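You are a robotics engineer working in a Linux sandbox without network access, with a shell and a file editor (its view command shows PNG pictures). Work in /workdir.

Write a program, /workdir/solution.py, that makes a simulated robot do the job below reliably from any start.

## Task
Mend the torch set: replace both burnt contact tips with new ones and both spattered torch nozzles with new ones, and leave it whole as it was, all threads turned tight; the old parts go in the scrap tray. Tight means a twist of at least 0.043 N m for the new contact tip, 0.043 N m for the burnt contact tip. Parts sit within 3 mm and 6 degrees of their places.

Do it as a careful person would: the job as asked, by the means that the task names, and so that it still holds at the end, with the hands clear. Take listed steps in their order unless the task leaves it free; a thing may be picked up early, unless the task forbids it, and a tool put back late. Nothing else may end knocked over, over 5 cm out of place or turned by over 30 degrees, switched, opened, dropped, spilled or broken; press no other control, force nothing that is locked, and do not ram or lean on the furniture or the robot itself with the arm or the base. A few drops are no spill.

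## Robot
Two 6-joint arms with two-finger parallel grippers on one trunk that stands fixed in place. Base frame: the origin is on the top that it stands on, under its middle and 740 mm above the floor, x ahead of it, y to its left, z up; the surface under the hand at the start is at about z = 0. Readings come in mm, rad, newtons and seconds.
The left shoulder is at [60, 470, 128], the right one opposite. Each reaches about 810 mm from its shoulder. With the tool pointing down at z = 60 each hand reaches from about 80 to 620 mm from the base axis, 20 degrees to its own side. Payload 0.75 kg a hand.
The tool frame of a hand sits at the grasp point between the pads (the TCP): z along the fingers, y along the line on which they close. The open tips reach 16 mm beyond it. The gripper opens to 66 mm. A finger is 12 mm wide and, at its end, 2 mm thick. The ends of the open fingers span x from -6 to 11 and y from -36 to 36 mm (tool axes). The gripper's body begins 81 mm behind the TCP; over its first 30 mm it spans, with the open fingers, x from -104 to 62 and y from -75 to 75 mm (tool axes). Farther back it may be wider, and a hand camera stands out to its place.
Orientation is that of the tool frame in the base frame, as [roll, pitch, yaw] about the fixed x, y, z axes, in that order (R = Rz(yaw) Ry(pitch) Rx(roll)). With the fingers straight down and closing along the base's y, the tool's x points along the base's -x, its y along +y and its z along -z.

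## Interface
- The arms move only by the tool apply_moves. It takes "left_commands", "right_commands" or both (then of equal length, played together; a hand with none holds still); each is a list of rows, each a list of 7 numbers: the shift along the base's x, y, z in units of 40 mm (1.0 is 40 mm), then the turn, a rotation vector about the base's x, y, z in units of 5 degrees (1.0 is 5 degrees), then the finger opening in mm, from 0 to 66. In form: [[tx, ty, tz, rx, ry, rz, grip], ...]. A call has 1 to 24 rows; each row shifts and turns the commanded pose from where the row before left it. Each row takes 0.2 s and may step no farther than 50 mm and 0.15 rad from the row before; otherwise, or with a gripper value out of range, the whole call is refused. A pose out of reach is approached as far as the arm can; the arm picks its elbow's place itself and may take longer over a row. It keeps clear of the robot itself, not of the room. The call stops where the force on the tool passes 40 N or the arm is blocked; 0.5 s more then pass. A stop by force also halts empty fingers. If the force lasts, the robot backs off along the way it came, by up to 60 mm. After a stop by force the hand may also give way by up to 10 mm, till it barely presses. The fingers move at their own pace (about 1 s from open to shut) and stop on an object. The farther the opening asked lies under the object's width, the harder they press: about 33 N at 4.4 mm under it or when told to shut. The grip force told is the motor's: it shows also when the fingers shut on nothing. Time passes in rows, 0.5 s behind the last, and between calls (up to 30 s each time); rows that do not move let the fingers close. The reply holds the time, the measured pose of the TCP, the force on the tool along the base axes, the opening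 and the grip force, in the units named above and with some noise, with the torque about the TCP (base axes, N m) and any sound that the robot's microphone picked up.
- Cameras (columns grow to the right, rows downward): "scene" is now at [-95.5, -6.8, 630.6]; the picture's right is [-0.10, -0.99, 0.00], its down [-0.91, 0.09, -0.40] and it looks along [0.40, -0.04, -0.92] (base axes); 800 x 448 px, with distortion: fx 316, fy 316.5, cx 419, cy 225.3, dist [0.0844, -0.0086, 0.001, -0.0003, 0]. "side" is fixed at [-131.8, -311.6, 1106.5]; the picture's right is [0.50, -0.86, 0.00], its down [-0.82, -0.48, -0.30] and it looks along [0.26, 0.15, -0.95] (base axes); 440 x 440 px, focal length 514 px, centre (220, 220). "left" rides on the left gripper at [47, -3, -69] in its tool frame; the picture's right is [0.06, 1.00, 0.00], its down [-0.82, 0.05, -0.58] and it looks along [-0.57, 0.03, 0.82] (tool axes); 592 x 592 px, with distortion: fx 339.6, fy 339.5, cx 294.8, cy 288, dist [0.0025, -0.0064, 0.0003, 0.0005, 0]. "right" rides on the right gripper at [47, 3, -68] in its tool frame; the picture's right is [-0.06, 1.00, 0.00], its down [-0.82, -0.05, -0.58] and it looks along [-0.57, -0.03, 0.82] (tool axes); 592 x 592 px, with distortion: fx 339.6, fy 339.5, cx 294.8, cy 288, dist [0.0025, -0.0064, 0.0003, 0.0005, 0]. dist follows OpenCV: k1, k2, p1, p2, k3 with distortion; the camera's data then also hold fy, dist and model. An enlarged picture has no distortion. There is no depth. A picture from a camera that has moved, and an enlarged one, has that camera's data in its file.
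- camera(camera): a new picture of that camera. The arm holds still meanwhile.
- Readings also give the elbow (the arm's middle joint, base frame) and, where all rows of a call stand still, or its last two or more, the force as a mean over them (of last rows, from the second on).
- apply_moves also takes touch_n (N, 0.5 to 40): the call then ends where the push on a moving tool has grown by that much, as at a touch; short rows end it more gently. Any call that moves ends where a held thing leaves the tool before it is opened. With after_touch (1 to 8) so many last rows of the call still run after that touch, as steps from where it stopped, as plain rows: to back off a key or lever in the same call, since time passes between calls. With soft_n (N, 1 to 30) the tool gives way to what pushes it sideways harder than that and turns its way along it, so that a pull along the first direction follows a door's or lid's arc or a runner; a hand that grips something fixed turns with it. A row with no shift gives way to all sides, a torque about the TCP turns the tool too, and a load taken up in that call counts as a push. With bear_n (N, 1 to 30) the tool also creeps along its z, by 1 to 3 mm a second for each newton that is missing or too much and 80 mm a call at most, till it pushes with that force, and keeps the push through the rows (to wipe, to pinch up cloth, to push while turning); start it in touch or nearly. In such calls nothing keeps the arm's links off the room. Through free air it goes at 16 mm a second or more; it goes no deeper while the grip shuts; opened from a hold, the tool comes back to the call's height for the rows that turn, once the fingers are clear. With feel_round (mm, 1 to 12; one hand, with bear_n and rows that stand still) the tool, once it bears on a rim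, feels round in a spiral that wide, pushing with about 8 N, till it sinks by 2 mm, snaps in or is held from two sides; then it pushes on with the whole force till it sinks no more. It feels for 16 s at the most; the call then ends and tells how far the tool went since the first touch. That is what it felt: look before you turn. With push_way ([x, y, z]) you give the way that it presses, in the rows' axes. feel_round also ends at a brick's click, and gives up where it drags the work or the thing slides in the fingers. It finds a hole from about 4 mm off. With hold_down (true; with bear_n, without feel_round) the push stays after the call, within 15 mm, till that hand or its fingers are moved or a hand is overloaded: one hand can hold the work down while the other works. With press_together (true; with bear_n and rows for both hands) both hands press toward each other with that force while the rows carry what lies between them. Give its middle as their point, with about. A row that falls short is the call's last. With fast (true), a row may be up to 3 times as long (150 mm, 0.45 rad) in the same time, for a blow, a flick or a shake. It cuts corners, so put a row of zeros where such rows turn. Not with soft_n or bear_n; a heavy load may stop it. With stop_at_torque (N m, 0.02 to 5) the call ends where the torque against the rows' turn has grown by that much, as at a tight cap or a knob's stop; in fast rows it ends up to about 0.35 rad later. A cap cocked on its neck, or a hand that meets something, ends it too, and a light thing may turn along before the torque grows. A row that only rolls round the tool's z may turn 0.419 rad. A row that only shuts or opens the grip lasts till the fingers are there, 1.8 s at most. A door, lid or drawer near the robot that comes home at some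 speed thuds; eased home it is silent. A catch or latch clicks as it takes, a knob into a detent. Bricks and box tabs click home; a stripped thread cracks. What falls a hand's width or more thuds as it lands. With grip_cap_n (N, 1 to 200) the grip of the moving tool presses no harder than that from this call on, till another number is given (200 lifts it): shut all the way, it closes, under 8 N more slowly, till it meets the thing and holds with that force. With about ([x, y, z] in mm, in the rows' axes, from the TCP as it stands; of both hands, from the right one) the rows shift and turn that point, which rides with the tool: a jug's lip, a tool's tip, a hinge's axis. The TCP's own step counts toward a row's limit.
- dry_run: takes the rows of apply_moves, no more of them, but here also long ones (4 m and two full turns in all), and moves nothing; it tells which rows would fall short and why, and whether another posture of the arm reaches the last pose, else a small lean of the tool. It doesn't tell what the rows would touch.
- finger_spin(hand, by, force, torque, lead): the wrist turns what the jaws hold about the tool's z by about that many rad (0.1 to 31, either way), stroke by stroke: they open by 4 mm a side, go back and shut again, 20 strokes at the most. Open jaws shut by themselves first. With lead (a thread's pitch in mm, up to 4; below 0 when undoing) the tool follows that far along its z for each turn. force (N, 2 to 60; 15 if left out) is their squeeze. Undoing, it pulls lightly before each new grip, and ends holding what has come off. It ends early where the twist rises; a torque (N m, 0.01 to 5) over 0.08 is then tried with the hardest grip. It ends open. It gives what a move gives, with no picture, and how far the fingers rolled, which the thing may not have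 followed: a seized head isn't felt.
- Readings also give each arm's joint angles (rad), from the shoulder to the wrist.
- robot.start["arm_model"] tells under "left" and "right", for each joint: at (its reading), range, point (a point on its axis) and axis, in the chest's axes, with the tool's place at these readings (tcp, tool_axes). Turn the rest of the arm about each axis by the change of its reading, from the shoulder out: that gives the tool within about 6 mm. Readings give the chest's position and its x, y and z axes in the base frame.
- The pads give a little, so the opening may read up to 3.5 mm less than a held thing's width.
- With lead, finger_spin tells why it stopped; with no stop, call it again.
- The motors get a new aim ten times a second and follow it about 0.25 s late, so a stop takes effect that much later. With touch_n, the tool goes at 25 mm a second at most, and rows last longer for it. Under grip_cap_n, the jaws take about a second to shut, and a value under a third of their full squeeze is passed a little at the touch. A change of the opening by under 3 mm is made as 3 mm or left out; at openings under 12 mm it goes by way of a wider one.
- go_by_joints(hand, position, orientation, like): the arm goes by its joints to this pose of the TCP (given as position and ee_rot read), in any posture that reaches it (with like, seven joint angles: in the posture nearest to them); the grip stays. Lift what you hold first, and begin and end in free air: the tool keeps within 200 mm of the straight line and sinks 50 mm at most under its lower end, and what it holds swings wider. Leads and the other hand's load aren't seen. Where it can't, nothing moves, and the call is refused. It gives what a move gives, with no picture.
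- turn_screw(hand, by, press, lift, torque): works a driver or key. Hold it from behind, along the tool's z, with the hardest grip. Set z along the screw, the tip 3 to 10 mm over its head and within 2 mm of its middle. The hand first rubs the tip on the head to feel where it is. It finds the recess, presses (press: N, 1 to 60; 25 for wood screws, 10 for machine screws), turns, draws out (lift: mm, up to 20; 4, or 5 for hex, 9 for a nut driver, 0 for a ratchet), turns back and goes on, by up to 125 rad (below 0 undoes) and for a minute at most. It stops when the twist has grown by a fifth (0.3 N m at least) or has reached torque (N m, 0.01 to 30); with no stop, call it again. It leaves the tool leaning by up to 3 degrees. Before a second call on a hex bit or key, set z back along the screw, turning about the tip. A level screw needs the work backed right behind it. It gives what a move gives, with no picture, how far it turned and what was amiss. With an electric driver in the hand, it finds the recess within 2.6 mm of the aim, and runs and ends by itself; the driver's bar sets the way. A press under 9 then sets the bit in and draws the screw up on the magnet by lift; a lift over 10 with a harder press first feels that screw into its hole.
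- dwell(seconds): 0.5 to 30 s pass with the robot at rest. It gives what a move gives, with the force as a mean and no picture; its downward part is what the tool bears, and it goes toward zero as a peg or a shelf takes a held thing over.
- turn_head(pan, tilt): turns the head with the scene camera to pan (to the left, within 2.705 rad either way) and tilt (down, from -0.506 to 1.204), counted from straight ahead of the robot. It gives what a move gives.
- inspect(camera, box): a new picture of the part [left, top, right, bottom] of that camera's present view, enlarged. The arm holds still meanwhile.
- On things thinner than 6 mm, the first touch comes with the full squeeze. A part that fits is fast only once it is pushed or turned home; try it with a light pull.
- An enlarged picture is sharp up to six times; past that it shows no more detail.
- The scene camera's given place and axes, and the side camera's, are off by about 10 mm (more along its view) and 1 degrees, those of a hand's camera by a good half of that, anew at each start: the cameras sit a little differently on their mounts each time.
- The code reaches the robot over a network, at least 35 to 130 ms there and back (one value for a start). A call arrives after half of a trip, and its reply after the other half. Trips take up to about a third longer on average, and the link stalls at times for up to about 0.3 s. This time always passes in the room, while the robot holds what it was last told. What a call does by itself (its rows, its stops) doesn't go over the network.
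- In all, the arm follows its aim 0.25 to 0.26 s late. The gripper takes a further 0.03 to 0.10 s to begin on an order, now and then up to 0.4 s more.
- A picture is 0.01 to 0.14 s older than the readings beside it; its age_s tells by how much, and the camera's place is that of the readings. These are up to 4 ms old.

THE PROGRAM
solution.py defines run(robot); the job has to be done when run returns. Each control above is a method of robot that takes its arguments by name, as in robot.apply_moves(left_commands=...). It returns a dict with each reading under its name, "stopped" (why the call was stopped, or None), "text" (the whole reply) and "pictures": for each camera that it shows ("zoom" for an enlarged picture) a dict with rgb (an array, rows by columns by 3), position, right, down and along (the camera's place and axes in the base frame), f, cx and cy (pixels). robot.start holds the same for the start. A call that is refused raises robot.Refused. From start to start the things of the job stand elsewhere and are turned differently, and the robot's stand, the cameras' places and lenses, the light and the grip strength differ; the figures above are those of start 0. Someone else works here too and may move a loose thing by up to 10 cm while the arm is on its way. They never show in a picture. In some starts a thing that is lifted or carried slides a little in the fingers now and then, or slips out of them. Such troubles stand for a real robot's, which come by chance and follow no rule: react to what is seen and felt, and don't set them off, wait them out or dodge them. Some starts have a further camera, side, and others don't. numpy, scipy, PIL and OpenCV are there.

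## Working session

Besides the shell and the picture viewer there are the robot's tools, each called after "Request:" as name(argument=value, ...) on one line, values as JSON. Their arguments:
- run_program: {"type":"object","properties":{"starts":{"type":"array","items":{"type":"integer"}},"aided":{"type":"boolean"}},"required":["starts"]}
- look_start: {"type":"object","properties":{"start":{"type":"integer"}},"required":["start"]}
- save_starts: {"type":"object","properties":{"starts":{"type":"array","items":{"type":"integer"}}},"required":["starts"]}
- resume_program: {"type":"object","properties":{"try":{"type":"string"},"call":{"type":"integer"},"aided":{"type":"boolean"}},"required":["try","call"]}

Start 0 reads:
time: 0.0
left_position: [300.3, 470.1, 325.7]
left_ee_rot: [3.14, -0.01, 3.141]
left_contact_force: [0.4, -0.1, 0.4]
left_ft_torque: [0.01, 0.02, -0.01]
left_width: 65.9
left_gripper_force: 0.1
left_joint angles: [0.002, -0.335, 0.0, 1.587, -0.002, 1.901, 0.0]
left_elbow: [18.0, 470.0, 431.0]
right_position: [346.9, -367.4, 317.1]
right_ee_rot: [-3.138, -0.007, 3.141]
right_contact_force: [0.4, 0.7, 0.1]
right_ft_torque: [0.03, -0.01, 0.03]
right_width: 65.9
right_gripper_force: 0.1
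right_joint angles: [0.344, -0.138, 0.0, 1.428, 0.0, 1.861, 0.342]
right_elbow: [77.0, -464.0, 432.9]
chest position: [0.0, -0.0, 128.0]
chest axes: [[1.0, 0.0004, 0.0], [-0.0004, 1.0, 0.0], [0.0, 0.0, 1.0]]
head pan, tilt: [-0.105, 1.161]
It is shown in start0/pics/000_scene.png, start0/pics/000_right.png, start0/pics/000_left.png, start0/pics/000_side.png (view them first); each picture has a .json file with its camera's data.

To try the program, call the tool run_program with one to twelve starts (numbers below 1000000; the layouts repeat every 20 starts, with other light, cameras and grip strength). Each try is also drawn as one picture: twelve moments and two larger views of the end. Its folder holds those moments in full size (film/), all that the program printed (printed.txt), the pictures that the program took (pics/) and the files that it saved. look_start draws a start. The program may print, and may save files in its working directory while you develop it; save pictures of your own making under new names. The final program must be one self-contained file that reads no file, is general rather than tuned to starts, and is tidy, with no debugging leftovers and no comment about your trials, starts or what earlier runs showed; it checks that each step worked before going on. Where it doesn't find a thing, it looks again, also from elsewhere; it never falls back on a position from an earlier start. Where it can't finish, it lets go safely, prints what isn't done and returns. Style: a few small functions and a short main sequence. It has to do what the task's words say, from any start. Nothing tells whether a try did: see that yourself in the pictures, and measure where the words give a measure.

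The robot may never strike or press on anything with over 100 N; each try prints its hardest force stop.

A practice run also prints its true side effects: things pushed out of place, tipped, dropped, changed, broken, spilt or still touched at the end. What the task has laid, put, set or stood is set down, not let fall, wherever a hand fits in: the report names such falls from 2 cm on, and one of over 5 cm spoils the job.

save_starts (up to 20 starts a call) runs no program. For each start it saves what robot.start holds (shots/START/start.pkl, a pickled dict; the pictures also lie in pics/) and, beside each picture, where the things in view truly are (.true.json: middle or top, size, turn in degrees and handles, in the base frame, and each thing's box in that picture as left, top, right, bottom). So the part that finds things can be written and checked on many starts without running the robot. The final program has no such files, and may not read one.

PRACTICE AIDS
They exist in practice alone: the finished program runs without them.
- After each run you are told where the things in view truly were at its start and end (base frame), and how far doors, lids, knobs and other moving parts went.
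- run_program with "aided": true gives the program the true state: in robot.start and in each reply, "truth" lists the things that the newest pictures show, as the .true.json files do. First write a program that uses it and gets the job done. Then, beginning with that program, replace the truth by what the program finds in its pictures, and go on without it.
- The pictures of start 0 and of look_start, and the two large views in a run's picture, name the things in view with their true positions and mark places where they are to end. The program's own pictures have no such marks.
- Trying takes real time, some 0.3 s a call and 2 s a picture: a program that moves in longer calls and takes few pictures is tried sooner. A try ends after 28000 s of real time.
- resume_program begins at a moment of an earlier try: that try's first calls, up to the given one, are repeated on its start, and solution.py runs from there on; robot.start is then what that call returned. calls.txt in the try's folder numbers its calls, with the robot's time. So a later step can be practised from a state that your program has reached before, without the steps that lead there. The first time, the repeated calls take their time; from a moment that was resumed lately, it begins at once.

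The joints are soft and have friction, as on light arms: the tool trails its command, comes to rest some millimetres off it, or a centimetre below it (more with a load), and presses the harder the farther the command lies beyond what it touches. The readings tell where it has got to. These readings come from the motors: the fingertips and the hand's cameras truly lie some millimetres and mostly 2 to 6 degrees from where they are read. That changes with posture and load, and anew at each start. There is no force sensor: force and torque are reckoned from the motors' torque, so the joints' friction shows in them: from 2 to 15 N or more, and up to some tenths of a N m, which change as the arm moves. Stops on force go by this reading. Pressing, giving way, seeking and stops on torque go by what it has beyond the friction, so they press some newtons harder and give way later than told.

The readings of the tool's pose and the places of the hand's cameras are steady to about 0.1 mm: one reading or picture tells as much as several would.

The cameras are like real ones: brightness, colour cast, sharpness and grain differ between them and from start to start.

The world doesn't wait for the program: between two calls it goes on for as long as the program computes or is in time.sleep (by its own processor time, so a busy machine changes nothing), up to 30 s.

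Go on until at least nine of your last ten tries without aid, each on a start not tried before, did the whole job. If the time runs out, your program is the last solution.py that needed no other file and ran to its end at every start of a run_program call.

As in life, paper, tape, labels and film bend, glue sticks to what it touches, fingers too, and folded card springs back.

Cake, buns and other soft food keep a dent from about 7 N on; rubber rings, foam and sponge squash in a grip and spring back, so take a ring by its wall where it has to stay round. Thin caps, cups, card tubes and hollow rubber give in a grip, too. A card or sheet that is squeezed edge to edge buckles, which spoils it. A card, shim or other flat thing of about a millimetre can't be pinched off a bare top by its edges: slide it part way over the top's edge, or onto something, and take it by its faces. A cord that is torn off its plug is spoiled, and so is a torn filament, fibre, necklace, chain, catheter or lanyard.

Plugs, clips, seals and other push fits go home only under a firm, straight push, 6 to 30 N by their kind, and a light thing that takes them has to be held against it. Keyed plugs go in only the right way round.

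```bash
cd /workdir; ls -laR . | head -50; cat start0/pics/*.json; nproc; free -g; python3 -c "import sys, cv2, numpy, scipy; print(sys.version, cv2.__version__, numpy.__version__, scipy.__version__)"
```

```text
.:
total 16
drwxr-xr-x  4 agent agent 4096 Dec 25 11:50 .
drwxr-xr-x 22 root  root  4096 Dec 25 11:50 ..
drwxr-xr-x  2 agent agent 4096 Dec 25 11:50 pics
drwxr-xr-x  3 agent agent 4096 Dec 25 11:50 start0

./pics:
total 8
drwxr-xr-x 2 agent agent 4096 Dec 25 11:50 .
drwxr-xr-x 4 agent agent 4096 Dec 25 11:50 ..

./start0:
total 12
drwxr-xr-x 3 agent agent 4096 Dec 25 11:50 .
drwxr-xr-x 4 agent agent 4096 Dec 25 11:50 ..
drwxr-xr-x 2 agent agent 4096 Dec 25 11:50 pics

./start0/pics:
total 1472
drwxr-xr-x 2 agent agent   4096 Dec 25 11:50 .
drwxr-xr-x 3 agent agent   4096 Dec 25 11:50 ..
-rw-r--r-- 1 agent agent    271 Jan  1  1970 000_left.json
-rw-r--r-- 1 agent agent 314581 Jan  1  1970 000_left.png
-rw-r--r-- 1 agent agent    274 Jan  1  1970 000_right.json
-rw-r--r-- 1 agent agent 355058 Jan  1  1970 000_right.png
-rw-r--r-- 1 agent agent    272 Jan  1  1970 000_scene.json
-rw-r--r-- 1 agent agent 553819 Jan  1  1970 000_scene.png
-rw-r--r-- 1 agent agent    197 Jan  1  1970 000_side.json
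-rw-r--r-- 1 agent agent 250633 Jan  1  1970 000_side.png
{"position": [254.7, 466.3, 394.7], "right": [-0.0601, 0.9982, 0.0024], "down": [0.822, 0.0482, 0.5674], "along": [0.5662, 0.036, -0.8234], "f": 339.6, "cx": 294.8, "cy": 288.0, "fy": 339.5, "dist": [0.0025, -0.0064, 0.0003, 0.0005, 0], "model": "radial", "age_s": 0.042}{"position": [300.4, -364.2, 385.6], "right": [0.0594, 0.9982, -0.0034], "down": [0.82, -0.0469, 0.5705], "along": [0.5693, -0.0367, -0.8213], "f": 339.6, "cx": 294.8, "cy": 288.0, "fy": 339.5, "dist": [0.0025, -0.0064, 0.0003, 0.0005, 0], "model": "radial", "age_s": 0.044}{"position": [-95.5, -6.8, 630.6], "right": [-0.1034, -0.9946, 0.0], "down": [-0.9121, 0.0948, -0.3988], "along": [0.3967, -0.0412, -0.917], "f": 316.0, "cx": 419.0, "cy": 225.3, "fy": 316.5, "dist": [0.0844, -0.0086, 0.001, -0.0003, 0], "model": "radial", "age_s": 0.024}{"position": [-131.8, -311.6, 1106.5], "right": [0.5044, -0.8635, 0.0], "down": [-0.8246, -0.4817, -0.2967], "along": [0.2562, 0.1496, -0.955], "f": 514.3, "cx": 220.0, "cy": 220.0, "age_s": 0.074}2
               total        used        free      shared  buff/cache   available
Mem:               3           0           3           0           0           3
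Swap:              0           0           0
3.13.15 (main, Aug  5 2026, 12:25:43) [GCC 15.3.0] 4.12.0 2.3.5 1.16.1
```

View /workdir/start0/pics/000_scene.png

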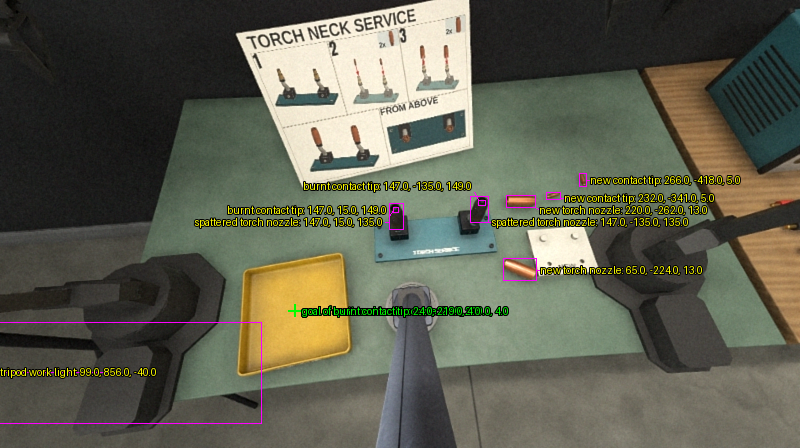

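View /workdir/start0/pics/000_right.png

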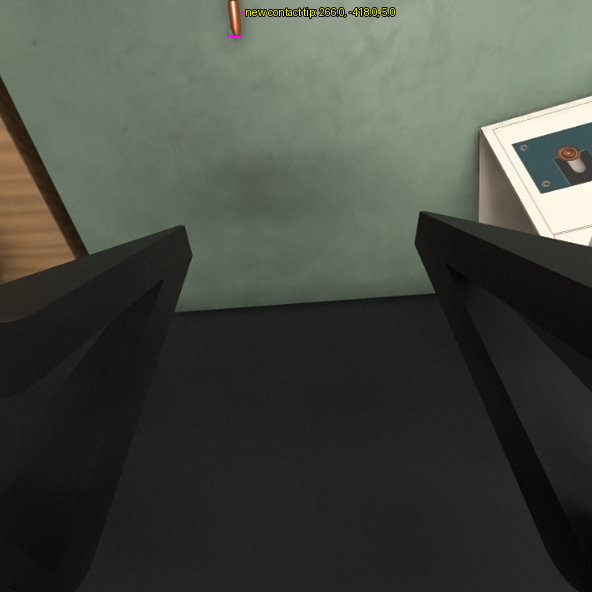

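View /workdir/start0/pics/000_left.png

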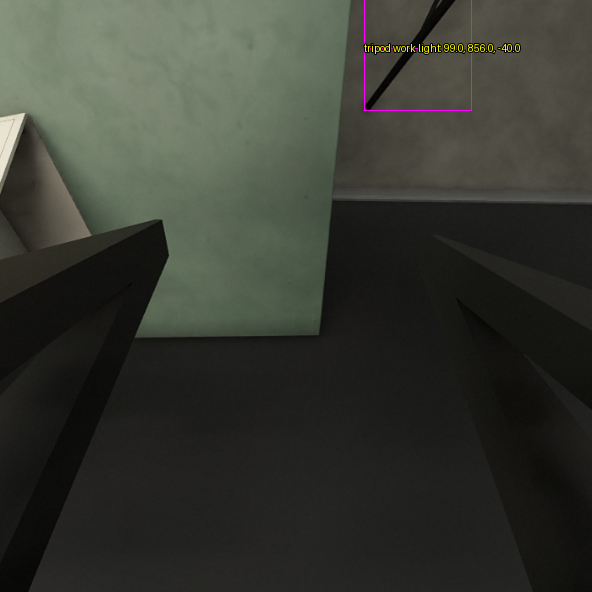

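View /workdir/start0/pics/000_side.png

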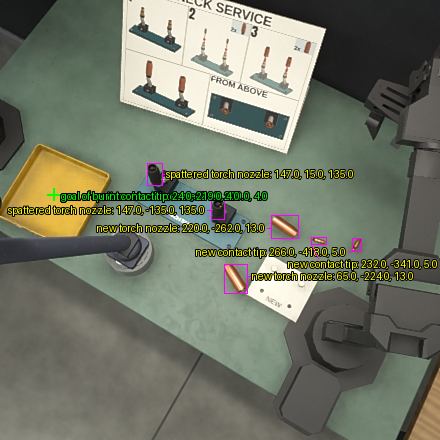

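Request:
save_starts(starts=[0,1,2,3,4,5,6,7,8,9,10,11,12,13,14,15,16,17,18,19])

```text
shots/0: start.pkl, pics/000_scene.true.json, pics/000_right.true.json, pics/000_left.true.json, pics/000_side.true.json
shots/1: start.pkl, pics/000_scene.true.json, pics/000_right.true.json, pics/000_left.true.json, pics/000_side.true.json
shots/2: start.pkl, pics/000_scene.true.json, pics/000_right.true.json, pics/000_left.true.json, pics/000_side.true.json
shots/3: start.pkl, pics/000_scene.true.json, pics/000_right.true.json, pics/000_left.true.json, pics/000_side.true.json
shots/4: start.pkl, pics/000_scene.true.json, pics/000_right.true.json, pics/000_left.true.json, pics/000_side.true.json
shots/5: start.pkl, pics/000_scene.true.json, pics/000_right.true.json, pics/000_left.true.json, pics/000_side.true.json
shots/6: start.pkl, pics/000_scene.true.json, pics/000_right.true.json, pics/000_left.true.json, pics/000_side.true.json
shots/7: start.pkl, pics/000_scene.true.json, pics/000_right.true.json, pics/000_left.true.json, pics/000_side.true.json
shots/8: start.pkl, pics/000_scene.true.json, pics/000_right.true.json, pics/000_left.true.json, pics/000_side.true.json
shots/9: start.pkl, pics/000_scene.true.json, pics/000_right.true.json, pics/000_left.true.json, pics/000_side.true.json
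shots/10: start.pkl, pics/000_scene.true.json, pics/000_right.true.json, pics/000_left.true.json, pics/000_side.true.json
shots/11: start.pkl, pics/000_scene.true.json, pics/000_right.true.json, pics/000_left.true.json, pics/000_side.true.json
shots/12: start.pkl, pics/000_scene.true.json, pics/000_right.true.json, pics/000_left.true.json, pics/000_side.true.json
shots/13: start.pkl, pics/000_scene.true.json, pics/000_right.true.json, pics/000_left.true.json, pics/000_side.true.json
shots/14: start.pkl, pics/000_scene.true.json, pics/000_right.true.json, pics/000_left.true.json, pics/000_side.true.json
shots/15: start.pkl, pics/000_scene.true.json, pics/000_right.true.json, pics/000_left.true.json, pics/000_side.true.json
shots/16: start.pkl, pics/000_scene.true.json, pics/000_right.true.json, pics/000_left.true.json, pics/000_side.true.json
shots/17: start.pkl, pics/000_scene.true.json, pics/000_right.true.json, pics/000_left.true.json, pics/000_side.true.json
shots/18: start.pkl, pics/000_scene.true.json, pics/000_right.true.json, pics/000_left.true.json, pics/000_side.true.json
shots/19: start.pkl, pics/000_scene.true.json, pics/000_right.true.json, pics/000_left.true.json, pics/000_side.true.json
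```

```bash
cd /workdir; ls shots/0 shots/0/pics; cat shots/0/pics/000_scene.true.json; python3 -c "
import pickle
d=pickle.load(open('shots/0/start.pkl','rb'))
for k,v in d.items():
    if k=='pictures':
        for c,p in v.items(): print(c,{a:(b.shape if a=='rgb' else b) for a,b in p.items()})
    else: print(k, ':', v)
"
```

```text
shots/0:
pics
start.pkl

shots/0/pics:
000_left.json
000_left.png
000_left.true.json
000_right.json
000_right.png
000_right.true.json
000_scene.json
000_scene.png
000_scene.true.json
000_side.json
000_side.png
000_side.true.json
{"time_s": 0.0, "things": [{"name": "new contact tip", "centre": [266.0, -418.0, 5.0], "size": [10.0, 10.0, 32.0], "yaw": -3.0, "tilt": 90, "foot_top_z": [0.0, 10.0], "box": [579, 173, 586, 186]}, {"name": "new torch nozzle", "centre": [65.0, -224.0, 13.0], "size": [25.0, 25.0, 60.0], "yaw": 151.0, "tilt": 90, "foot_top_z": [-1.0, 26.0], "box": [503, 258, 536, 280]}, {"name": "new contact tip", "centre": [232.0, -341.0, 5.0], "size": [10.0, 10.0, 32.0], "yaw": 101.0, "tilt": 90, "foot_top_z": [0.0, 10.0], "box": [546, 192, 560, 199]}, {"name": "new torch nozzle", "centre": [220.0, -262.0, 13.0], "size": [25.0, 25.0, 60.0], "yaw": -6.0, "tilt": 90, "foot_top_z": [0.0, 26.0], "box": [506, 195, 535, 207]}, {"name": "burnt contact tip", "centre": [147.0, 15.0, 149.0], "size": [10.0, 10.0, 32.0], "yaw": -90.0, "tilt": 0, "foot_top_z": [133.0, 165.0], "box": [393, 207, 398, 212]}, {"name": "burnt contact tip", "centre": [147.0, -135.0, 149.0], "size": [10.0, 10.0, 32.0], "yaw": -90.0, "tilt": 0, "foot_top_z": [133.0, 165.0], "box": [478, 200, 485, 205]}, {"name": "spattered torch nozzle", "centre": [147.0, 15.0, 135.0], "size": [25.0, 25.0, 60.0], "yaw": -90.0, "tilt": 0, "foot_top_z": [105.0, 165.0], "box": [389, 203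, 403, 229]}, {"name": "spattered torch nozzle", "centre": [147.0, -135.0, 135.0], "size": [25.0, 25.0, 60.0], "yaw": -90.0, "tilt": 0, "foot_top_z": [105.0, 165.0], "box": [470, 196, 488, 222]}, {"name": "scrap tray", "top": [24.0, 219.0, 4.0], "size": [184.0, 184.0], "yaw": -84.0}, {"name": "tripod work light", "centre": [99.0, 856.0, -40.0], "size": [536.0, 529.0, 1412.0], "yaw": 90.0, "tilt": 0, "foot_top_z": [-746.0, 665.0], "box": [-19, 322, 261, 423]}]}stopped : None
text : time: 0.0
left_position: [300.3, 470.1, 325.7]
left_ee_rot: [3.14, -0.01, 3.141]
left_contact_force: [0.4, -0.1, 0.4]
left_ft_torque: [0.01, 0.02, -0.01]
left_width: 65.9
left_gripper_force: 0.1
left_joint angles: [0.002, -0.335, 0.0, 1.587, -0.002, 1.901, 0.0]
left_elbow: [18.0, 470.0, 431.0]
right_position: [346.9, -367.4, 317.1]
right_ee_rot: [-3.138, -0.007, 3.141]
right_contact_force: [0.4, 0.7, 0.1]
right_ft_torque: [0.03, -0.01, 0.03]
right_width: 65.9
right_gripper_force: 0.1
right_joint angles: [0.344, -0.138, 0.0, 1.428, 0.0, 1.861, 0.342]
right_elbow: [77.0, -464.0, 432.9]
chest position: [0.0, -0.0, 128.0]
chest axes: [[1.0, 0.0004, 0.0], [-0.0004, 1.0, 0.0], [0.0, 0.0, 1.0]]
head pan, tilt: [-0.105, 1.161]
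time : 0.0
left_position : [300.3, 470.1, 325.7]
left_ee_rot : [3.14, -0.01, 3.141]
left_contact_force : [0.4, -0.1, 0.4]
left_ft_torque : [0.01, 0.02, -0.01]
left_width : 65.9
left_gripper_force : 0.1
left_joint angles : [0.002, -0.335, 0.0, 1.587, -0.002, 1.901, 0.0]
left_elbow : [18.0, 470.0, 431.0]
right_position : [346.9, -367.4, 317.1]
right_ee_rot : [-3.138, -0.007, 3.141]
right_contact_force : [0.4, 0.7, 0.1]
right_ft_torque : [0.03, -0.01, 0.03]
right_width : 65.9
right_gripper_force : 0.1
right_joint angles : [0.344, -0.138, 0.0, 1.428, 0.0, 1.861, 0.342]
right_elbow : [77.0, -464.0, 432.9]
chest position : [0.0, -0.0, 128.0]
chest axes : [[1.0, 0.0004, 0.0], [-0.0004, 1.0, 0.0], [0.0, 0.0, 1.0]]
head pan, tilt : [-0.105, 1.161]
scene {'position': array([-95.5,  -6.8, 630.6]), 'right': array([-0.1034, -0.9946,  0.    ]), 'down': array([-0.9121,  0.0948, -0.3988]), 'along': array([ 0.3967, -0.0412, -0.917 ]), 'f': 316.0, 'cx': 419.0, 'cy': 225.3, 'fy': 316.5, 'dist': array([ 0.0844, -0.0086,  0.001 , -0.0003,  0.    ]), 'model': 'radial', 'age_s': 0.024, 'rgb': (448, 800, 3)}
right {'position': array([ 300.4, -364.2,  385.6]), 'right': array([ 0.0594,  0.9982, -0.0034]), 'down': array([ 0.82  , -0.0469,  0.5705]), 'along': array([ 0.5693, -0.0367, -0.8213]), 'f': 339.6, 'cx': 294.8, 'cy': 288.0, 'fy': 339.5, 'dist': array([ 0.0025, -0.0064,  0.0003,  0.0005,  0.    ]), 'model': 'radial', 'age_s': 0.044, 'rgb': (592, 592, 3)}
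left {'position': array([254.7, 466.3, 394.7]), 'right': array([-0.0601,  0.9982,  0.0024]), 'down': array([0.822 , 0.0482, 0.5674]), 'along': array([ 0.5662,  0.036 , -0.8234]), 'f': 339.6, 'cx': 294.8, 'cy': 288.0, 'fy': 339.5, 'dist': array([ 0.0025, -0.0064,  0.0003,  0.0005,  0.    ]), 'model': 'radial', 'age_s': 0.042, 'rgb': (592, 592, 3)}
side {'position': array([-131.8, -311.6, 1106.5]), 'right': array([ 0.5044, -0.8635,  0.    ]), 'down': array([-0.8246, -0.4817, -0.2967]), 'along': array([ 0.2562,  0.1496, -0.955 ]), 'f': 514.3, 'cx': 220.0, 'cy': 220.0, 'age_s': 0.074, 'rgb': (440, 440, 3)}
arm_model : {'left': {'at': [0.00227, -0.33475, 0.0, 1.58581, -0.00192, 1.90119, 0.00087], 'range': [[-3.05433, 3.05433], [-1.81514, 1.22173], [0.0, 0.0], [0.03491, 3.10669], [-3.05433, 3.05433], [-1.8326, 2.19911], [-3.05433, 3.05433]], 'point': [[60.0, 470.0, -48.0], [60.0, 470.0, 0.0], [60.0, 470.0, 0.0], [17.7, 470.1, 302.9], [207.6, 469.7, 365.8], [302.5, 469.4, 397.2], [301.4, 469.6, 292.5]], 'axis': [[0.0, 0.0, -1.0], [0.0023, 1.0, 0.0], [0.0, 0.0, 0.0], [0.0023, 1.0, 0.0], [-0.9493, 0.0022, -0.3143], [0.0018, 1.0, 0.0018], [0.0107, -0.0018, 0.9999]], 'slides': [False, False, False, False, False, False, False], 'tcp': [300.4, 469.8, 197.5], 'tool_axes': [[-1.0, 0.0001, 0.0099], [0.0001, 1.0, 0.0018], [-0.0099, 0.0018, -1.0]]}, 'right': {'at': [0.34366, -0.13771, 0.0, 1.42698, -0.00052, 1.86017, 0.34243], 'range': [[-3.05433, 3.05433], [-1.81514, 1.22173], [0.0, 0.0], [0.03491, 3.10669], [-3.05433, 3.05433], [-1.8326, 2.19911], [-3.05433, 3.05433]], 'point': [[60.0, -470.0, -48.0], [60.0, -470.0, 0.0], [60.0, -470.0, 0.0], [76.8, -464.0, 305.4], [257.7, -399.3, 360.9], [348.1, -366.9, 388.7], [347.4, -367.2, 284.0]], 'axis': [[0.0, 0.0, 1.0], [-0.3369, 0.9415, 0.0],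 [0.0, 0.0, 0.0], [-0.3369, 0.9415, 0.0], [0.9045, 0.3237, 0.2778], [-0.3368, 0.9416, -0.0006], [-0.0072, -0.0032, -1.0]], 'slides': [False, False, False, False, False, False, False], 'tcp': [346.8, -367.5, 189.0], 'tool_axes': [[-1.0, -0.0003, 0.0065], [-0.0003, 1.0, -0.0032], [-0.0065, -0.0032, -1.0]]}}
```

```bash
cd /workdir; mkdir -p dev; cat > dev/list.py <<'E'
import json,pickle,glob
for s in range(20):
    d=pickle.load(open(f'shots/{s}/start.pkl','rb'))
    things={}
    for f in glob.glob(f'shots/{s}/pics/*.true.json'):
        for t in json.load(open(f))['things']:
            things[(t['name'],tuple(t.get('centre',t.get('top'))))]=t
    print('---',s,list(d['pictures']),d['left_position'],d['right_position'],d['head pan, tilt'],d['pictures']['scene']['position'],d['chest position'])
    for k,t in sorted(things.items()):
        print('   ',k[0],k[1],t['size'],t['yaw'],t.get('tilt'))
E
python3 dev/list.py
python3 -c "
from PIL import Image
for k in range(4):
    im=Image.new('RGB',(1600,448*3))
    for i in range(6):
        s=k*6+i
        if s<20: im.paste(Image.open(f'shots/{s}/pics/000_scene.png'),(800*(i%2),448*(i//2)))
    im.save(f'dev/m{k}.png')
"
```

```text
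--- 0 ['scene', 'right', 'left', 'side'] [300.3, 470.1, 325.7] [346.9, -367.4, 317.1] [-0.105, 1.161] [-95.5  -6.8 630.6] [0.0, -0.0, 128.0]
    burnt contact tip (147.0, -135.0, 149.0) [10.0, 10.0, 32.0] -90.0 0
    burnt contact tip (147.0, 15.0, 149.0) [10.0, 10.0, 32.0] -90.0 0
    new contact tip (232.0, -341.0, 5.0) [10.0, 10.0, 32.0] 101.0 90
    new contact tip (266.0, -418.0, 5.0) [10.0, 10.0, 32.0] -3.0 90
    new torch nozzle (65.0, -224.0, 13.0) [25.0, 25.0, 60.0] 151.0 90
    new torch nozzle (220.0, -262.0, 13.0) [25.0, 25.0, 60.0] -6.0 90
    scrap tray (24.0, 219.0, 4.0) [184.0, 184.0] -84.0 None
    spattered torch nozzle (147.0, -135.0, 135.0) [25.0, 25.0, 60.0] -90.0 0
    spattered torch nozzle (147.0, 15.0, 135.0) [25.0, 25.0, 60.0] -90.0 0
    tripod work light (99.0, 856.0, -40.0) [536.0, 529.0, 1412.0] 90.0 0
--- 1 ['scene', 'right', 'left', 'side'] [300.6, 470.4, 325.7] [365.2, -423.5, 316.8] [-0.269, 1.049] [-88.6 -19.7 638.4] [0.1, -0.1, 128.1]
    burnt contact tip (197.0, -135.0, 149.0) [10.0, 10.0, 32.0] -90.0 0
    burnt contact tip (197.0, 15.0, 149.0) [10.0, 10.0, 32.0] -90.0 0
    new contact tip (21.0, -317.0, 5.0) [10.0, 10.0, 32.0] -45.0 90
    new contact tip (133.0, -221.0, 5.0) [10.0, 10.0, 32.0] 129.0 90
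    new torch nozzle (103.0, -16.0, 13.0) [25.0, 25.0, 60.0] -114.0 90
    new torch nozzle (274.0, -13.0, 12.0) [25.0, 25.0, 60.0] -23.0 90
    scrap tray (177.0, 222.0, 4.0) [184.0, 184.0] -88.0 None
    scrap tray (177.0, 222.0, 15.0) [190.0, 190.0, 30.0] -88.0 0
    spattered torch nozzle (197.0, -135.0, 135.0) [25.0, 25.0, 60.0] -90.0 0
    spattered torch nozzle (197.0, 15.0, 135.0) [25.0, 25.0, 60.0] -90.0 0
    tripod work light (149.0, 856.0, -40.0) [536.0, 529.0, 1412.0] 90.0 0
--- 2 ['scene', 'right', 'left', 'side'] [299.9, 470.1, 325.7] [284.7, -355.9, 317.0] [-0.23, 1.201] [-100.3  -14.1  628.1] [0.2, -0.1, 128.1]
    burnt contact tip (197.0, -135.0, 149.0) [10.0, 10.0, 32.0] -90.0 0
    burnt contact tip (197.0, 15.0, 149.0) [10.0, 10.0, 32.0] -90.0 0
    new contact tip (40.0, -73.0, 5.0) [10.0, 10.0, 32.0] -140.0 90
    new contact tip (53.0, -249.0, 5.0) [10.0, 10.0, 32.0] 101.0 90
    new torch nozzle (24.0, -185.0, 13.0) [25.0, 25.0, 60.0] -173.0 90
    new torch nozzle (115.0, -84.0, 13.0) [25.0, 25.0, 60.0] -107.0 90
    scrap tray (104.0, 196.0, 4.0) [184.0, 184.0] -67.0 None
    spattered torch nozzle (197.0, -135.0, 135.0) [25.0, 25.0, 60.0] -90.0 0
    spattered torch nozzle (197.0, 15.0, 135.0) [25.0, 25.0, 60.0] -90.0 0
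    tripod work light (149.0, 856.0, -40.0) [536.0, 529.0, 1412.0] 90.0 0
--- 3 ['scene', 'right', 'left', 'side'] [300.2, 470.0, 325.7] [300.5, -188.3, 315.8] [-0.005, 1.189] [-9.760e+01 -3.000e-01  6.288e+02] [-0.1, -0.1, 128.0]
    burnt contact tip (197.0, -85.0, 149.0) [10.0, 10.0, 32.0] -90.0 0
    burnt contact tip (197.0, 65.0, 149.0) [10.0, 10.0, 32.0] -90.0 0
    new contact tip (94.0, -122.0, 5.0) [10.0, 10.0, 32.0] 21.0 90
    new contact tip (293.0, -127.0, 5.0) [10.0, 10.0, 32.0] 169.0 90
    new torch nozzle (83.0, 12.0, 13.0) [25.0, 25.0, 60.0] -6.0 90
    new torch nozzle (237.0, -277.0, 13.0) [25.0, 25.0, 60.0] 10.0 90
    scrap tray (116.0, 259.0, 4.0) [184.0, 184.0] -79.0 None
    scrap tray (116.0, 259.0, 15.0) [190.0, 190.0, 30.0] -79.0 0
    spattered torch nozzle (197.0, -85.0, 135.0) [25.0, 25.0, 60.0] -90.0 0
    spattered torch nozzle (197.0, 65.0, 135.0) [25.0, 25.0, 60.0] -90.0 0
    torch neck leaflet (438.0, 83.0, 133.0) [420.0, 193.0, 265.0] -90.0 0
--- 4 ['scene', 'right', 'left', 'side'] [300.2, 470.0, 326.5] [232.1, -348.5, 371.2] [0.286, 1.201] [-101.1   17.3  628.1] [-0.0, 0.1, 127.9]
    burnt contact tip (147.0, -135.0, 149.0) [10.0, 10.0, 32.0] -90.0 0
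    burnt contact tip (147.0, 15.0, 149.0) [10.0, 10.0, 32.0] -90.0 0
    new contact tip (35.0, -163.0, 5.0) [10.0, 10.0, 32.0] 57.0 90
    new contact tip (231.0, -53.0, 5.0) [10.0, 10.0, 32.0] 154.0 90
    new torch nozzle (126.0, -220.0, 12.0) [25.0, 25.0, 60.0] -57.0 90
    new torch nozzle (150.0, -246.0, 12.0) [25.0, 25.0, 60.0] -85.0 90
    scrap tray (100.0, 203.0, 4.0) [184.0, 184.0] -63.0 None
    spattered torch nozzle (147.0, -135.0, 135.0) [25.0, 25.0, 60.0] -90.0 0
    spattered torch nozzle (147.0, 15.0, 135.0) [25.0, 25.0, 60.0] -90.0 0
    torch neck leaflet (378.0, -167.0, 133.0) [420.0, 193.0, 265.0] -95.0 0
    tripod work light (99.0, 856.0, -40.0) [536.0, 529.0, 1412.0] 90.0 0
--- 5 ['scene', 'right', 'left', 'side'] [300.2, 470.4, 325.8] [310.5, -391.3, 317.3] [0.442, 1.201] [-104.5   26.2  628.1] [0.0, -0.1, 128.2]
    burnt contact tip (147.0, -135.0, 149.0) [10.0, 10.0, 32.0] -90.0 0
    burnt contact tip (147.0, 15.0, 149.0) [10.0, 10.0, 32.0] -90.0 0
    new contact tip (21.0, -193.0, 5.0) [10.0, 10.0, 32.0] 165.0 90
    new contact tip (257.0, -277.0, 5.0) [10.0, 10.0, 32.0] 17.0 90
    new torch nozzle (59.0, -113.0, 13.0) [25.0, 25.0, 60.0] 109.0 90
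    new torch nozzle (188.0, -84.0, 22.0) [25.0, 25.0, 60.0] -75.0 89
    scrap tray (146.0, 272.0, 4.0) [184.0, 184.0] -72.0 None
    scrap tray (146.0, 272.0, 15.0) [190.0, 190.0, 30.0] -72.0 0
    spattered torch nozzle (147.0, -135.0, 135.0) [25.0, 25.0, 60.0] -90.0 0
    spattered torch nozzle (147.0, 15.0, 135.0) [25.0, 25.0, 60.0] -90.0 0
    tripod work light (99.0, 856.0, -40.0) [536.0, 529.0, 1412.0] 90.0 0
--- 6 ['scene', 'right', 'left', 'side'] [300.8, 470.2, 326.2] [311.7, -278.6, 316.7] [0.489, 1.199] [-105.8   28.9  628.1] [0.2, -0.2, 128.2]
    burnt contact tip (147.0, -135.0, 149.0) [10.0, 10.0, 32.0] -90.0 0
    burnt contact tip (147.0, 15.0, 149.0) [10.0, 10.0, 32.0] -90.0 0
    new contact tip (3.0, -153.0, 5.0) [10.0, 10.0, 32.0] 142.0 90
    new contact tip (173.0, -243.0, 5.0) [10.0, 10.0, 32.0] 24.0 90
    new torch nozzle (222.0, -142.0, 13.0) [25.0, 25.0, 60.0] 9.0 90
    new torch nozzle (241.0, -54.0, 13.0) [25.0, 25.0, 60.0] 178.0 90
    scrap tray (120.0, 234.0, 4.0) [184.0, 184.0] -80.0 None
    scrap tray (120.0, 234.0, 15.0) [190.0, 190.0, 30.0] -80.0 0
    spattered torch nozzle (147.0, -135.0, 135.0) [25.0, 25.0, 60.0] -90.0 0
    spattered torch nozzle (147.0, 15.0, 135.0) [25.0, 25.0, 60.0] -90.0 0
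    torch neck leaflet (415.0, -98.0, 133.0) [420.0, 193.0, 265.0] -81.0 0
    tripod work light (99.0, 856.0, -40.0) [536.0, 529.0, 1412.0] 90.0 0
--- 7 ['scene', 'right', 'left', 'side'] [300.7, 470.5, 355.6] [287.0, -418.3, 360.2] [0.278, 1.089] [-91.9  19.3 635.4] [-0.2, 0.0, 128.0]
    burnt contact tip (197.0, -85.0, 149.0) [10.0, 10.0, 32.0] -90.0 0
    burnt contact tip (197.0, 65.0, 149.0) [10.0, 10.0, 32.0] -90.0 0
    new contact tip (31.0, -299.0, 5.0) [10.0, 10.0, 32.0] -2.0 90
    new contact tip (107.0, -135.0, 5.0) [10.0, 10.0, 32.0] -86.0 90
    new torch nozzle (32.0, -237.0, 13.0) [25.0, 25.0, 60.0] -161.0 90
    new torch nozzle (40.0, -166.0, 13.0) [25.0, 25.0, 60.0] 66.0 90
    scrap tray (141.0, 252.0, 4.0) [184.0, 184.0] -80.0 None
    scrap tray (141.0, 252.0, 15.0) [190.0, 190.0, 30.0] -80.0 0
    spattered torch nozzle (197.0, -85.0, 135.0) [25.0, 25.0, 60.0] -90.0 0
    spattered torch nozzle (197.0, 65.0, 135.0) [25.0, 25.0, 60.0] -90.0 0
    tripod work light (149.0, 906.0, -40.0) [536.0, 529.0, 1412.0] 90.0 0
--- 8 ['scene', 'right', 'left', 'side'] [300.4, 470.7, 326.0] [312.5, -391.0, 316.6] [-0.077, 1.189] [-97.8  -4.8 628.8] [0.0, -0.0, 128.0]
    burnt contact tip (197.0, -135.0, 149.0) [10.0, 10.0, 32.0] -90.0 0
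    burnt contact tip (197.0, 15.0, 149.0) [10.0, 10.0, 32.0] -90.0 0
    new contact tip (98.0, -179.0, 5.0) [10.0, 10.0, 32.0] -86.0 90
    new contact tip (259.0, -353.0, 5.0) [10.0, 10.0, 32.0] 22.0 90
    new torch nozzle (75.0, -234.0, 13.0) [25.0, 25.0, 60.0] 89.0 90
    new torch nozzle (253.0, -392.0, 13.0) [25.0, 25.0, 60.0] 164.0 90
    scrap tray (176.0, 237.0, 4.0) [184.0, 184.0] -60.0 None
    scrap tray (176.0, 237.0, 15.0) [190.0, 190.0, 30.0] -60.0 0
    spattered torch nozzle (197.0, -135.0, 135.0) [25.0, 25.0, 60.0] -90.0 0
    spattered torch nozzle (197.0, 15.0, 135.0) [25.0, 25.0, 60.0] -90.0 0
    torch neck leaflet (469.0, -80.0, 133.0) [420.0, 193.0, 265.0] -81.0 0
    tripod work light (149.0, 856.0, -40.0) [536.0, 529.0, 1412.0] 90.0 0
--- 9 ['scene', 'right', 'left', 'side'] [300.6, 470.0, 332.9] [312.7, -278.1, 337.3] [0.342, 1.201] [-102.1   20.6  628.1] [-0.1, -0.1, 128.0]
    burnt contact tip (197.0, -85.0, 149.0) [10.0, 10.0, 32.0] -90.0 0
    burnt contact tip (197.0, 65.0, 149.0) [10.0, 10.0, 32.0] -90.0 0
    new contact tip (117.0, -78.0, 5.0) [10.0, 10.0, 32.0] -180.0 90
    new contact tip (252.0, -215.0, 5.0) [10.0, 10.0, 32.0] 119.0 90
    new torch nozzle (52.0, -255.0, 13.0) [25.0, 25.0, 60.0] -124.0 90
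    new torch nozzle (93.0, -136.0, 13.0) [25.0, 25.0, 60.0] -180.0 90
    scrap tray (162.0, 258.0, 4.0) [184.0, 184.0] -81.0 None
    scrap tray (162.0, 258.0, 15.0) [190.0, 190.0, 30.0] -81.0 0
    spattered torch nozzle (197.0, -85.0, 135.0) [25.0, 25.0, 60.0] -90.0 0
    spattered torch nozzle (197.0, 65.0, 135.0) [25.0, 25.0, 60.0] -90.0 0
    torch neck leaflet (441.0, -105.0, 133.0) [420.0, 193.0, 265.0] -103.0 0
--- 10 ['scene', 'right', 'left', 'side'] [265.7, 117.0, 315.8] [300.4, -470.0, 326.6] [0.506, 1.201] [-106.3   29.7  628.1] [0.1, -0.0, 128.0]
    burnt contact tip (197.0, -35.0, 149.0) [10.0, 10.0, 32.0] -90.0 0
    burnt contact tip (197.0, 115.0, 149.0) [10.0, 10.0, 32.0] -90.0 0
    new contact tip (277.0, -208.0, 5.0) [10.0, 10.0, 32.0] 136.0 90
    new contact tip (315.0, -75.0, 5.0) [10.0, 10.0, 32.0] -60.0 90
    new torch nozzle (48.0, -102.0, 13.0) [25.0, 25.0, 60.0] 86.0 90
    new torch nozzle (211.0, 26.0, 23.0) [25.0, 25.0, 60.0] 88.0 90
    scrap tray (118.0, 263.0, 4.0) [184.0, 184.0] -61.0 None
    scrap tray (118.0, 263.0, 15.0) [190.0, 190.0, 30.0] -61.0 0
    spattered torch nozzle (197.0, -35.0, 135.0) [25.0, 25.0, 60.0] -90.0 0
    spattered torch nozzle (197.0, 115.0, 135.0) [25.0, 25.0, 60.0] -90.0 0
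    torch neck leaflet (442.0, -22.0, 133.0) [420.0, 193.0, 265.0] -90.0 0
--- 11 ['scene', 'right', 'left', 'side'] [300.4, 469.6, 344.2] [287.7, -371.9, 348.6] [0.031, 1.082] [-88.7   2.3 635.9] [-0.0, 0.1, 127.9]
    burnt contact tip (197.0, -85.0, 149.0) [10.0, 10.0, 32.0] -90.0 0
    burnt contact tip (197.0, 65.0, 149.0) [10.0, 10.0, 32.0] -90.0 0
    new contact tip (69.0, -115.0, 5.0) [10.0, 10.0, 32.0] -13.0 90
    new contact tip (242.0, -313.0, 5.0) [10.0, 10.0, 32.0] -175.0 90
    new torch nozzle (24.0, -323.0, 13.0) [25.0, 25.0, 60.0] 141.0 90
    new torch nozzle (122.0, -124.0, 13.0) [25.0, 25.0, 60.0] -110.0 90
    scrap tray (234.0, 306.0, 4.0) [184.0, 184.0] -109.0 None
    scrap tray (234.0, 306.0, 15.0) [190.0, 190.0, 30.0] -109.0 0
    spattered torch nozzle (197.0, -85.0, 135.0) [25.0, 25.0, 60.0] -90.0 0
    spattered torch nozzle (197.0, 65.0, 135.0) [25.0, 25.0, 60.0] -90.0 0
    torch neck leaflet (433.0, -60.0, 133.0) [420.0, 193.0, 265.0] -105.0 0
    tripod work light (149.0, 906.0, -40.0) [536.0, 529.0, 1412.0] 90.0 0
--- 12 ['scene', 'right', 'left', 'side'] [300.6, 469.9, 336.9] [292.4, -299.4, 339.9] [0.195, 1.098] [-91.2  13.5 634.8] [0.0, 0.0, 127.8]
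    burnt contact tip (197.0, -85.0, 149.0) [10.0, 10.0, 32.0] -90.0 0
    burnt contact tip (197.0, 65.0, 149.0) [10.0, 10.0, 32.0] -90.0 0
    new contact tip (100.0, -97.0, 5.0) [10.0, 10.0, 32.0] -87.0 90
    new contact tip (247.0, -170.0, 5.0) [10.0, 10.0, 32.0] -21.0 90
    new torch nozzle (39.0, -224.0, 13.0) [25.0, 25.0, 60.0] 15.0 90
    new torch nozzle (190.0, -192.0, 20.0) [25.0, 25.0, 60.0] 124.0 111
    scrap tray (134.0, 229.0, 4.0) [184.0, 184.0] -64.0 None
    scrap tray (134.0, 229.0, 15.0) [190.0, 190.0, 30.0] -64.0 0
    spattered torch nozzle (197.0, -85.0, 135.0) [25.0, 25.0, 60.0] -90.0 0
    spattered torch nozzle (197.0, 65.0, 135.0) [25.0, 25.0, 60.0] -90.0 0
    torch neck leaflet (423.0, -50.0, 133.0) [420.0, 193.0, 265.0] -84.0 0
--- 13 ['scene', 'right', 'left', 'side'] [300.1, 470.1, 326.3] [256.3, -136.8, 316.2] [0.419, 1.037] [-91.5  30.4 639.3] [-0.1, 0.1, 127.9]
    burnt contact tip (197.0, -85.0, 149.0) [10.0, 10.0, 32.0] -90.0 0
    burnt contact tip (197.0, 65.0, 149.0) [10.0, 10.0, 32.0] -90.0 0
    new contact tip (32.0, -85.0, 5.0) [10.0, 10.0, 32.0] -130.0 90
    new contact tip (104.0, -116.0, 5.0) [10.0, 10.0, 32.0] 22.0 90
    new torch nozzle (115.0, -2.0, 13.0) [25.0, 25.0, 60.0] -163.0 90
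    new torch nozzle (244.0, -253.0, 13.0) [25.0, 25.0, 60.0] 81.0 90
    scrap tray (243.0, 282.0, 4.0) [184.0, 184.0] -117.0 None
    scrap tray (243.0, 282.0, 15.0) [190.0, 190.0, 30.0] -117.0 0
    spattered torch nozzle (197.0, -85.0, 135.0) [25.0, 25.0, 60.0] -90.0 0
    spattered torch nozzle (197.0, 65.0, 135.0) [25.0, 25.0, 60.0] -90.0 0
    torch neck leaflet (507.0, -42.0, 133.0) [420.0, 193.0, 265.0] -91.0 0
--- 14 ['scene', 'right', 'left', 'side'] [300.3, 470.0, 325.6] [299.8, -421.5, 316.3] [-0.169, 1.047] [-86.9 -12.5 638.5] [-0.1, 0.0, 128.0]
    burnt contact tip (147.0, -135.0, 149.0) [10.0, 10.0, 32.0] -90.0 0
    burnt contact tip (147.0, 15.0, 149.0) [10.0, 10.0, 32.0] -90.0 0
    new contact tip (18.0, -235.0, 5.0) [10.0, 10.0, 32.0] -176.0 90
    new contact tip (79.0, 23.0, 5.0) [10.0, 10.0, 32.0] -30.0 90
    new torch nozzle (83.0, -317.0, 27.0) [25.0, 25.0, 60.0] 129.0 90
    new torch nozzle (183.0, -78.0, 23.0) [25.0, 25.0, 60.0] -31.0 90
    scrap tray (144.0, 269.0, 4.0) [184.0, 184.0] -70.0 None
    scrap tray (144.0, 269.0, 15.0) [190.0, 190.0, 30.0] -70.0 0
    spattered torch nozzle (147.0, -135.0, 135.0) [25.0, 25.0, 60.0] -90.0 0
    spattered torch nozzle (147.0, 15.0, 135.0) [25.0, 25.0, 60.0] -90.0 0
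    tripod work light (99.0, 856.0, -40.0) [536.0, 529.0, 1412.0] 90.0 0
--- 15 ['scene', 'right', 'left', 'side'] [300.4, 470.1, 326.2] [320.7, -306.7, 316.2] [-0.185, 1.11] [-92.  -12.8 634. ] [0.2, -0.1, 128.0]
    burnt contact tip (197.0, -85.0, 149.0) [10.0, 10.0, 32.0] -90.0 0
    burnt contact tip (197.0, 65.0, 149.0) [10.0, 10.0, 32.0] -90.0 0
    new contact tip (57.0, -305.0, 5.0) [10.0, 10.0, 32.0] -167.0 90
    new contact tip (142.0, 44.0, 5.0) [10.0, 10.0, 32.0] 131.0 90
    new torch nozzle (225.0, -194.0, 13.0) [25.0, 25.0, 60.0] 62.0 90
    new torch nozzle (248.0, -372.0, 13.0) [25.0, 25.0, 60.0] -46.0 90
    scrap tray (109.0, 251.0, 4.0) [184.0, 184.0] -97.0 None
    scrap tray (109.0, 251.0, 15.0) [190.0, 190.0, 30.0] -97.0 0
    spattered torch nozzle (197.0, -85.0, 135.0) [25.0, 25.0, 60.0] -90.0 0
    spattered torch nozzle (197.0, 65.0, 135.0) [25.0, 25.0, 60.0] -90.0 0
    torch neck leaflet (374.0, -10.0, 133.0) [420.0, 193.0, 265.0] -85.0 0
--- 16 ['scene', 'right', 'left', 'side'] [300.1, 470.6, 325.7] [292.4, -361.7, 317.1] [0.183, 1.201] [-99.7  11.2 628.1] [-0.1, -0.2, 128.0]
    burnt contact tip (147.0, -135.0, 149.0) [10.0, 10.0, 32.0] -90.0 0
    burnt contact tip (147.0, 15.0, 149.0) [10.0, 10.0, 32.0] -90.0 0
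    new contact tip (48.0, -82.0, 5.0) [10.0, 10.0, 32.0] 136.0 90
    new contact tip (216.0, -358.0, 5.0) [10.0, 10.0, 32.0] -51.0 90
    new torch nozzle (9.0, -96.0, 13.0) [25.0, 25.0, 60.0] 101.0 90
    new torch nozzle (115.0, -136.0, 22.0) [25.0, 25.0, 60.0] 114.0 91
    scrap tray (25.0, 247.0, 4.0) [184.0, 184.0] -85.0 None
    spattered torch nozzle (147.0, -135.0, 135.0) [25.0, 25.0, 60.0] -90.0 0
    spattered torch nozzle (147.0, 15.0, 135.0) [25.0, 25.0, 60.0] -90.0 0
    torch neck leaflet (394.0, -161.0, 133.0) [420.0, 193.0, 265.0] -75.0 0
    tripod work light (99.0, 856.0, -40.0) [536.0, 529.0, 1412.0] 90.0 0
--- 17 ['scene', 'right', 'left', 'side'] [300.4, 470.1, 325.9] [274.4, -316.1, 316.7] [-0.01, 1.154] [-9.46e+01 -6.00e-01  6.31e+02] [0.0, -0.0, 128.1]
    burnt contact tip (147.0, -135.0, 149.0) [10.0, 10.0, 32.0] -90.0 0
    burnt contact tip (147.0, 15.0, 149.0) [10.0, 10.0, 32.0] -90.0 0
    new contact tip (36.0, -212.0, 5.0) [10.0, 10.0, 32.0] 82.0 90
    new contact tip (66.0, -136.0, 5.0) [10.0, 10.0, 32.0] 166.0 90
    new torch nozzle (87.0, -70.0, 17.0) [25.0, 25.0, 60.0] -123.0 80
    new torch nozzle (161.0, -86.0, 23.0) [25.0, 25.0, 60.0] -73.0 90
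    scrap tray (139.0, 227.0, 4.0) [184.0, 184.0] -128.0 None
    scrap tray (139.0, 227.0, 15.0) [190.0, 190.0, 30.0] -128.0 0
    spattered torch nozzle (147.0, -135.0, 135.0) [25.0, 25.0, 60.0] -90.0 0
    spattered torch nozzle (147.0, 15.0, 135.0) [25.0, 25.0, 60.0] -90.0 0
    torch neck leaflet (418.0, 37.0, 133.0) [420.0, 193.0, 265.0] -99.0 0
    tripod work light (99.0, 856.0, -40.0) [536.0, 529.0, 1412.0] 90.0 0
--- 18 ['scene', 'right', 'left', 'side'] [300.3, 470.0, 326.0] [315.4, -276.1, 316.6] [0.164, 1.201] [-99.4  10.1 628.1] [-0.1, -0.0, 128.2]
    burnt contact tip (197.0, -85.0, 149.0) [10.0, 10.0, 32.0] -90.0 0
    burnt contact tip (197.0, 65.0, 149.0) [10.0, 10.0, 32.0] -90.0 0
    new contact tip (58.0, -144.0, 5.0) [10.0, 10.0, 32.0] -147.0 90
    new contact tip (244.0, -226.0, 5.0) [10.0, 10.0, 32.0] 163.0 90
    new torch nozzle (178.0, -9.0, 23.0) [25.0, 25.0, 60.0] 179.0 90
    new torch nozzle (219.0, -172.0, 12.0) [25.0, 25.0, 60.0] -154.0 90
    scrap tray (118.0, 243.0, 4.0) [184.0, 184.0] -59.0 None
    scrap tray (118.0, 243.0, 15.0) [190.0, 190.0, 30.0] -59.0 0
    spattered torch nozzle (197.0, -85.0, 135.0) [25.0, 25.0, 60.0] -90.0 0
    spattered torch nozzle (197.0, 65.0, 135.0) [25.0, 25.0, 60.0] -90.0 0
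    torch neck leaflet (448.0, -78.0, 133.0) [420.0, 193.0, 265.0] -101.0 0
--- 19 ['scene', 'right', 'left', 'side'] [300.4, 470.0, 326.2] [363.4, -388.4, 316.4] [-0.145, 1.201] [-99.2  -8.8 628.1] [0.1, 0.0, 128.1]
    burnt contact tip (147.0, -135.0, 149.0) [10.0, 10.0, 32.0] -90.0 0
    burnt contact tip (147.0, 15.0, 149.0) [10.0, 10.0, 32.0] -90.0 0
    new contact tip (165.0, -197.0, 5.0) [10.0, 10.0, 32.0] -91.0 90
    new contact tip (206.0, -350.0, 5.0) [10.0, 10.0, 32.0] 17.0 90
    new torch nozzle (122.0, -170.0, 23.0) [25.0, 25.0, 60.0] -2.0 90
    new torch nozzle (142.0, -58.0, 23.0) [25.0, 25.0, 60.0] -50.0 90
    scrap tray (106.0, 256.0, 4.0) [184.0, 184.0] -79.0 None
    scrap tray (106.0, 256.0, 15.0) [190.0, 190.0, 30.0] -79.0 0
    spattered torch nozzle (147.0, -135.0, 135.0) [25.0, 25.0, 60.0] -90.0 0
    spattered torch nozzle (147.0, 15.0, 135.0) [25.0, 25.0, 60.0] -90.0 0
    tripod work light (99.0, 856.0, -40.0) [536.0, 529.0, 1412.0] 90.0 0
```

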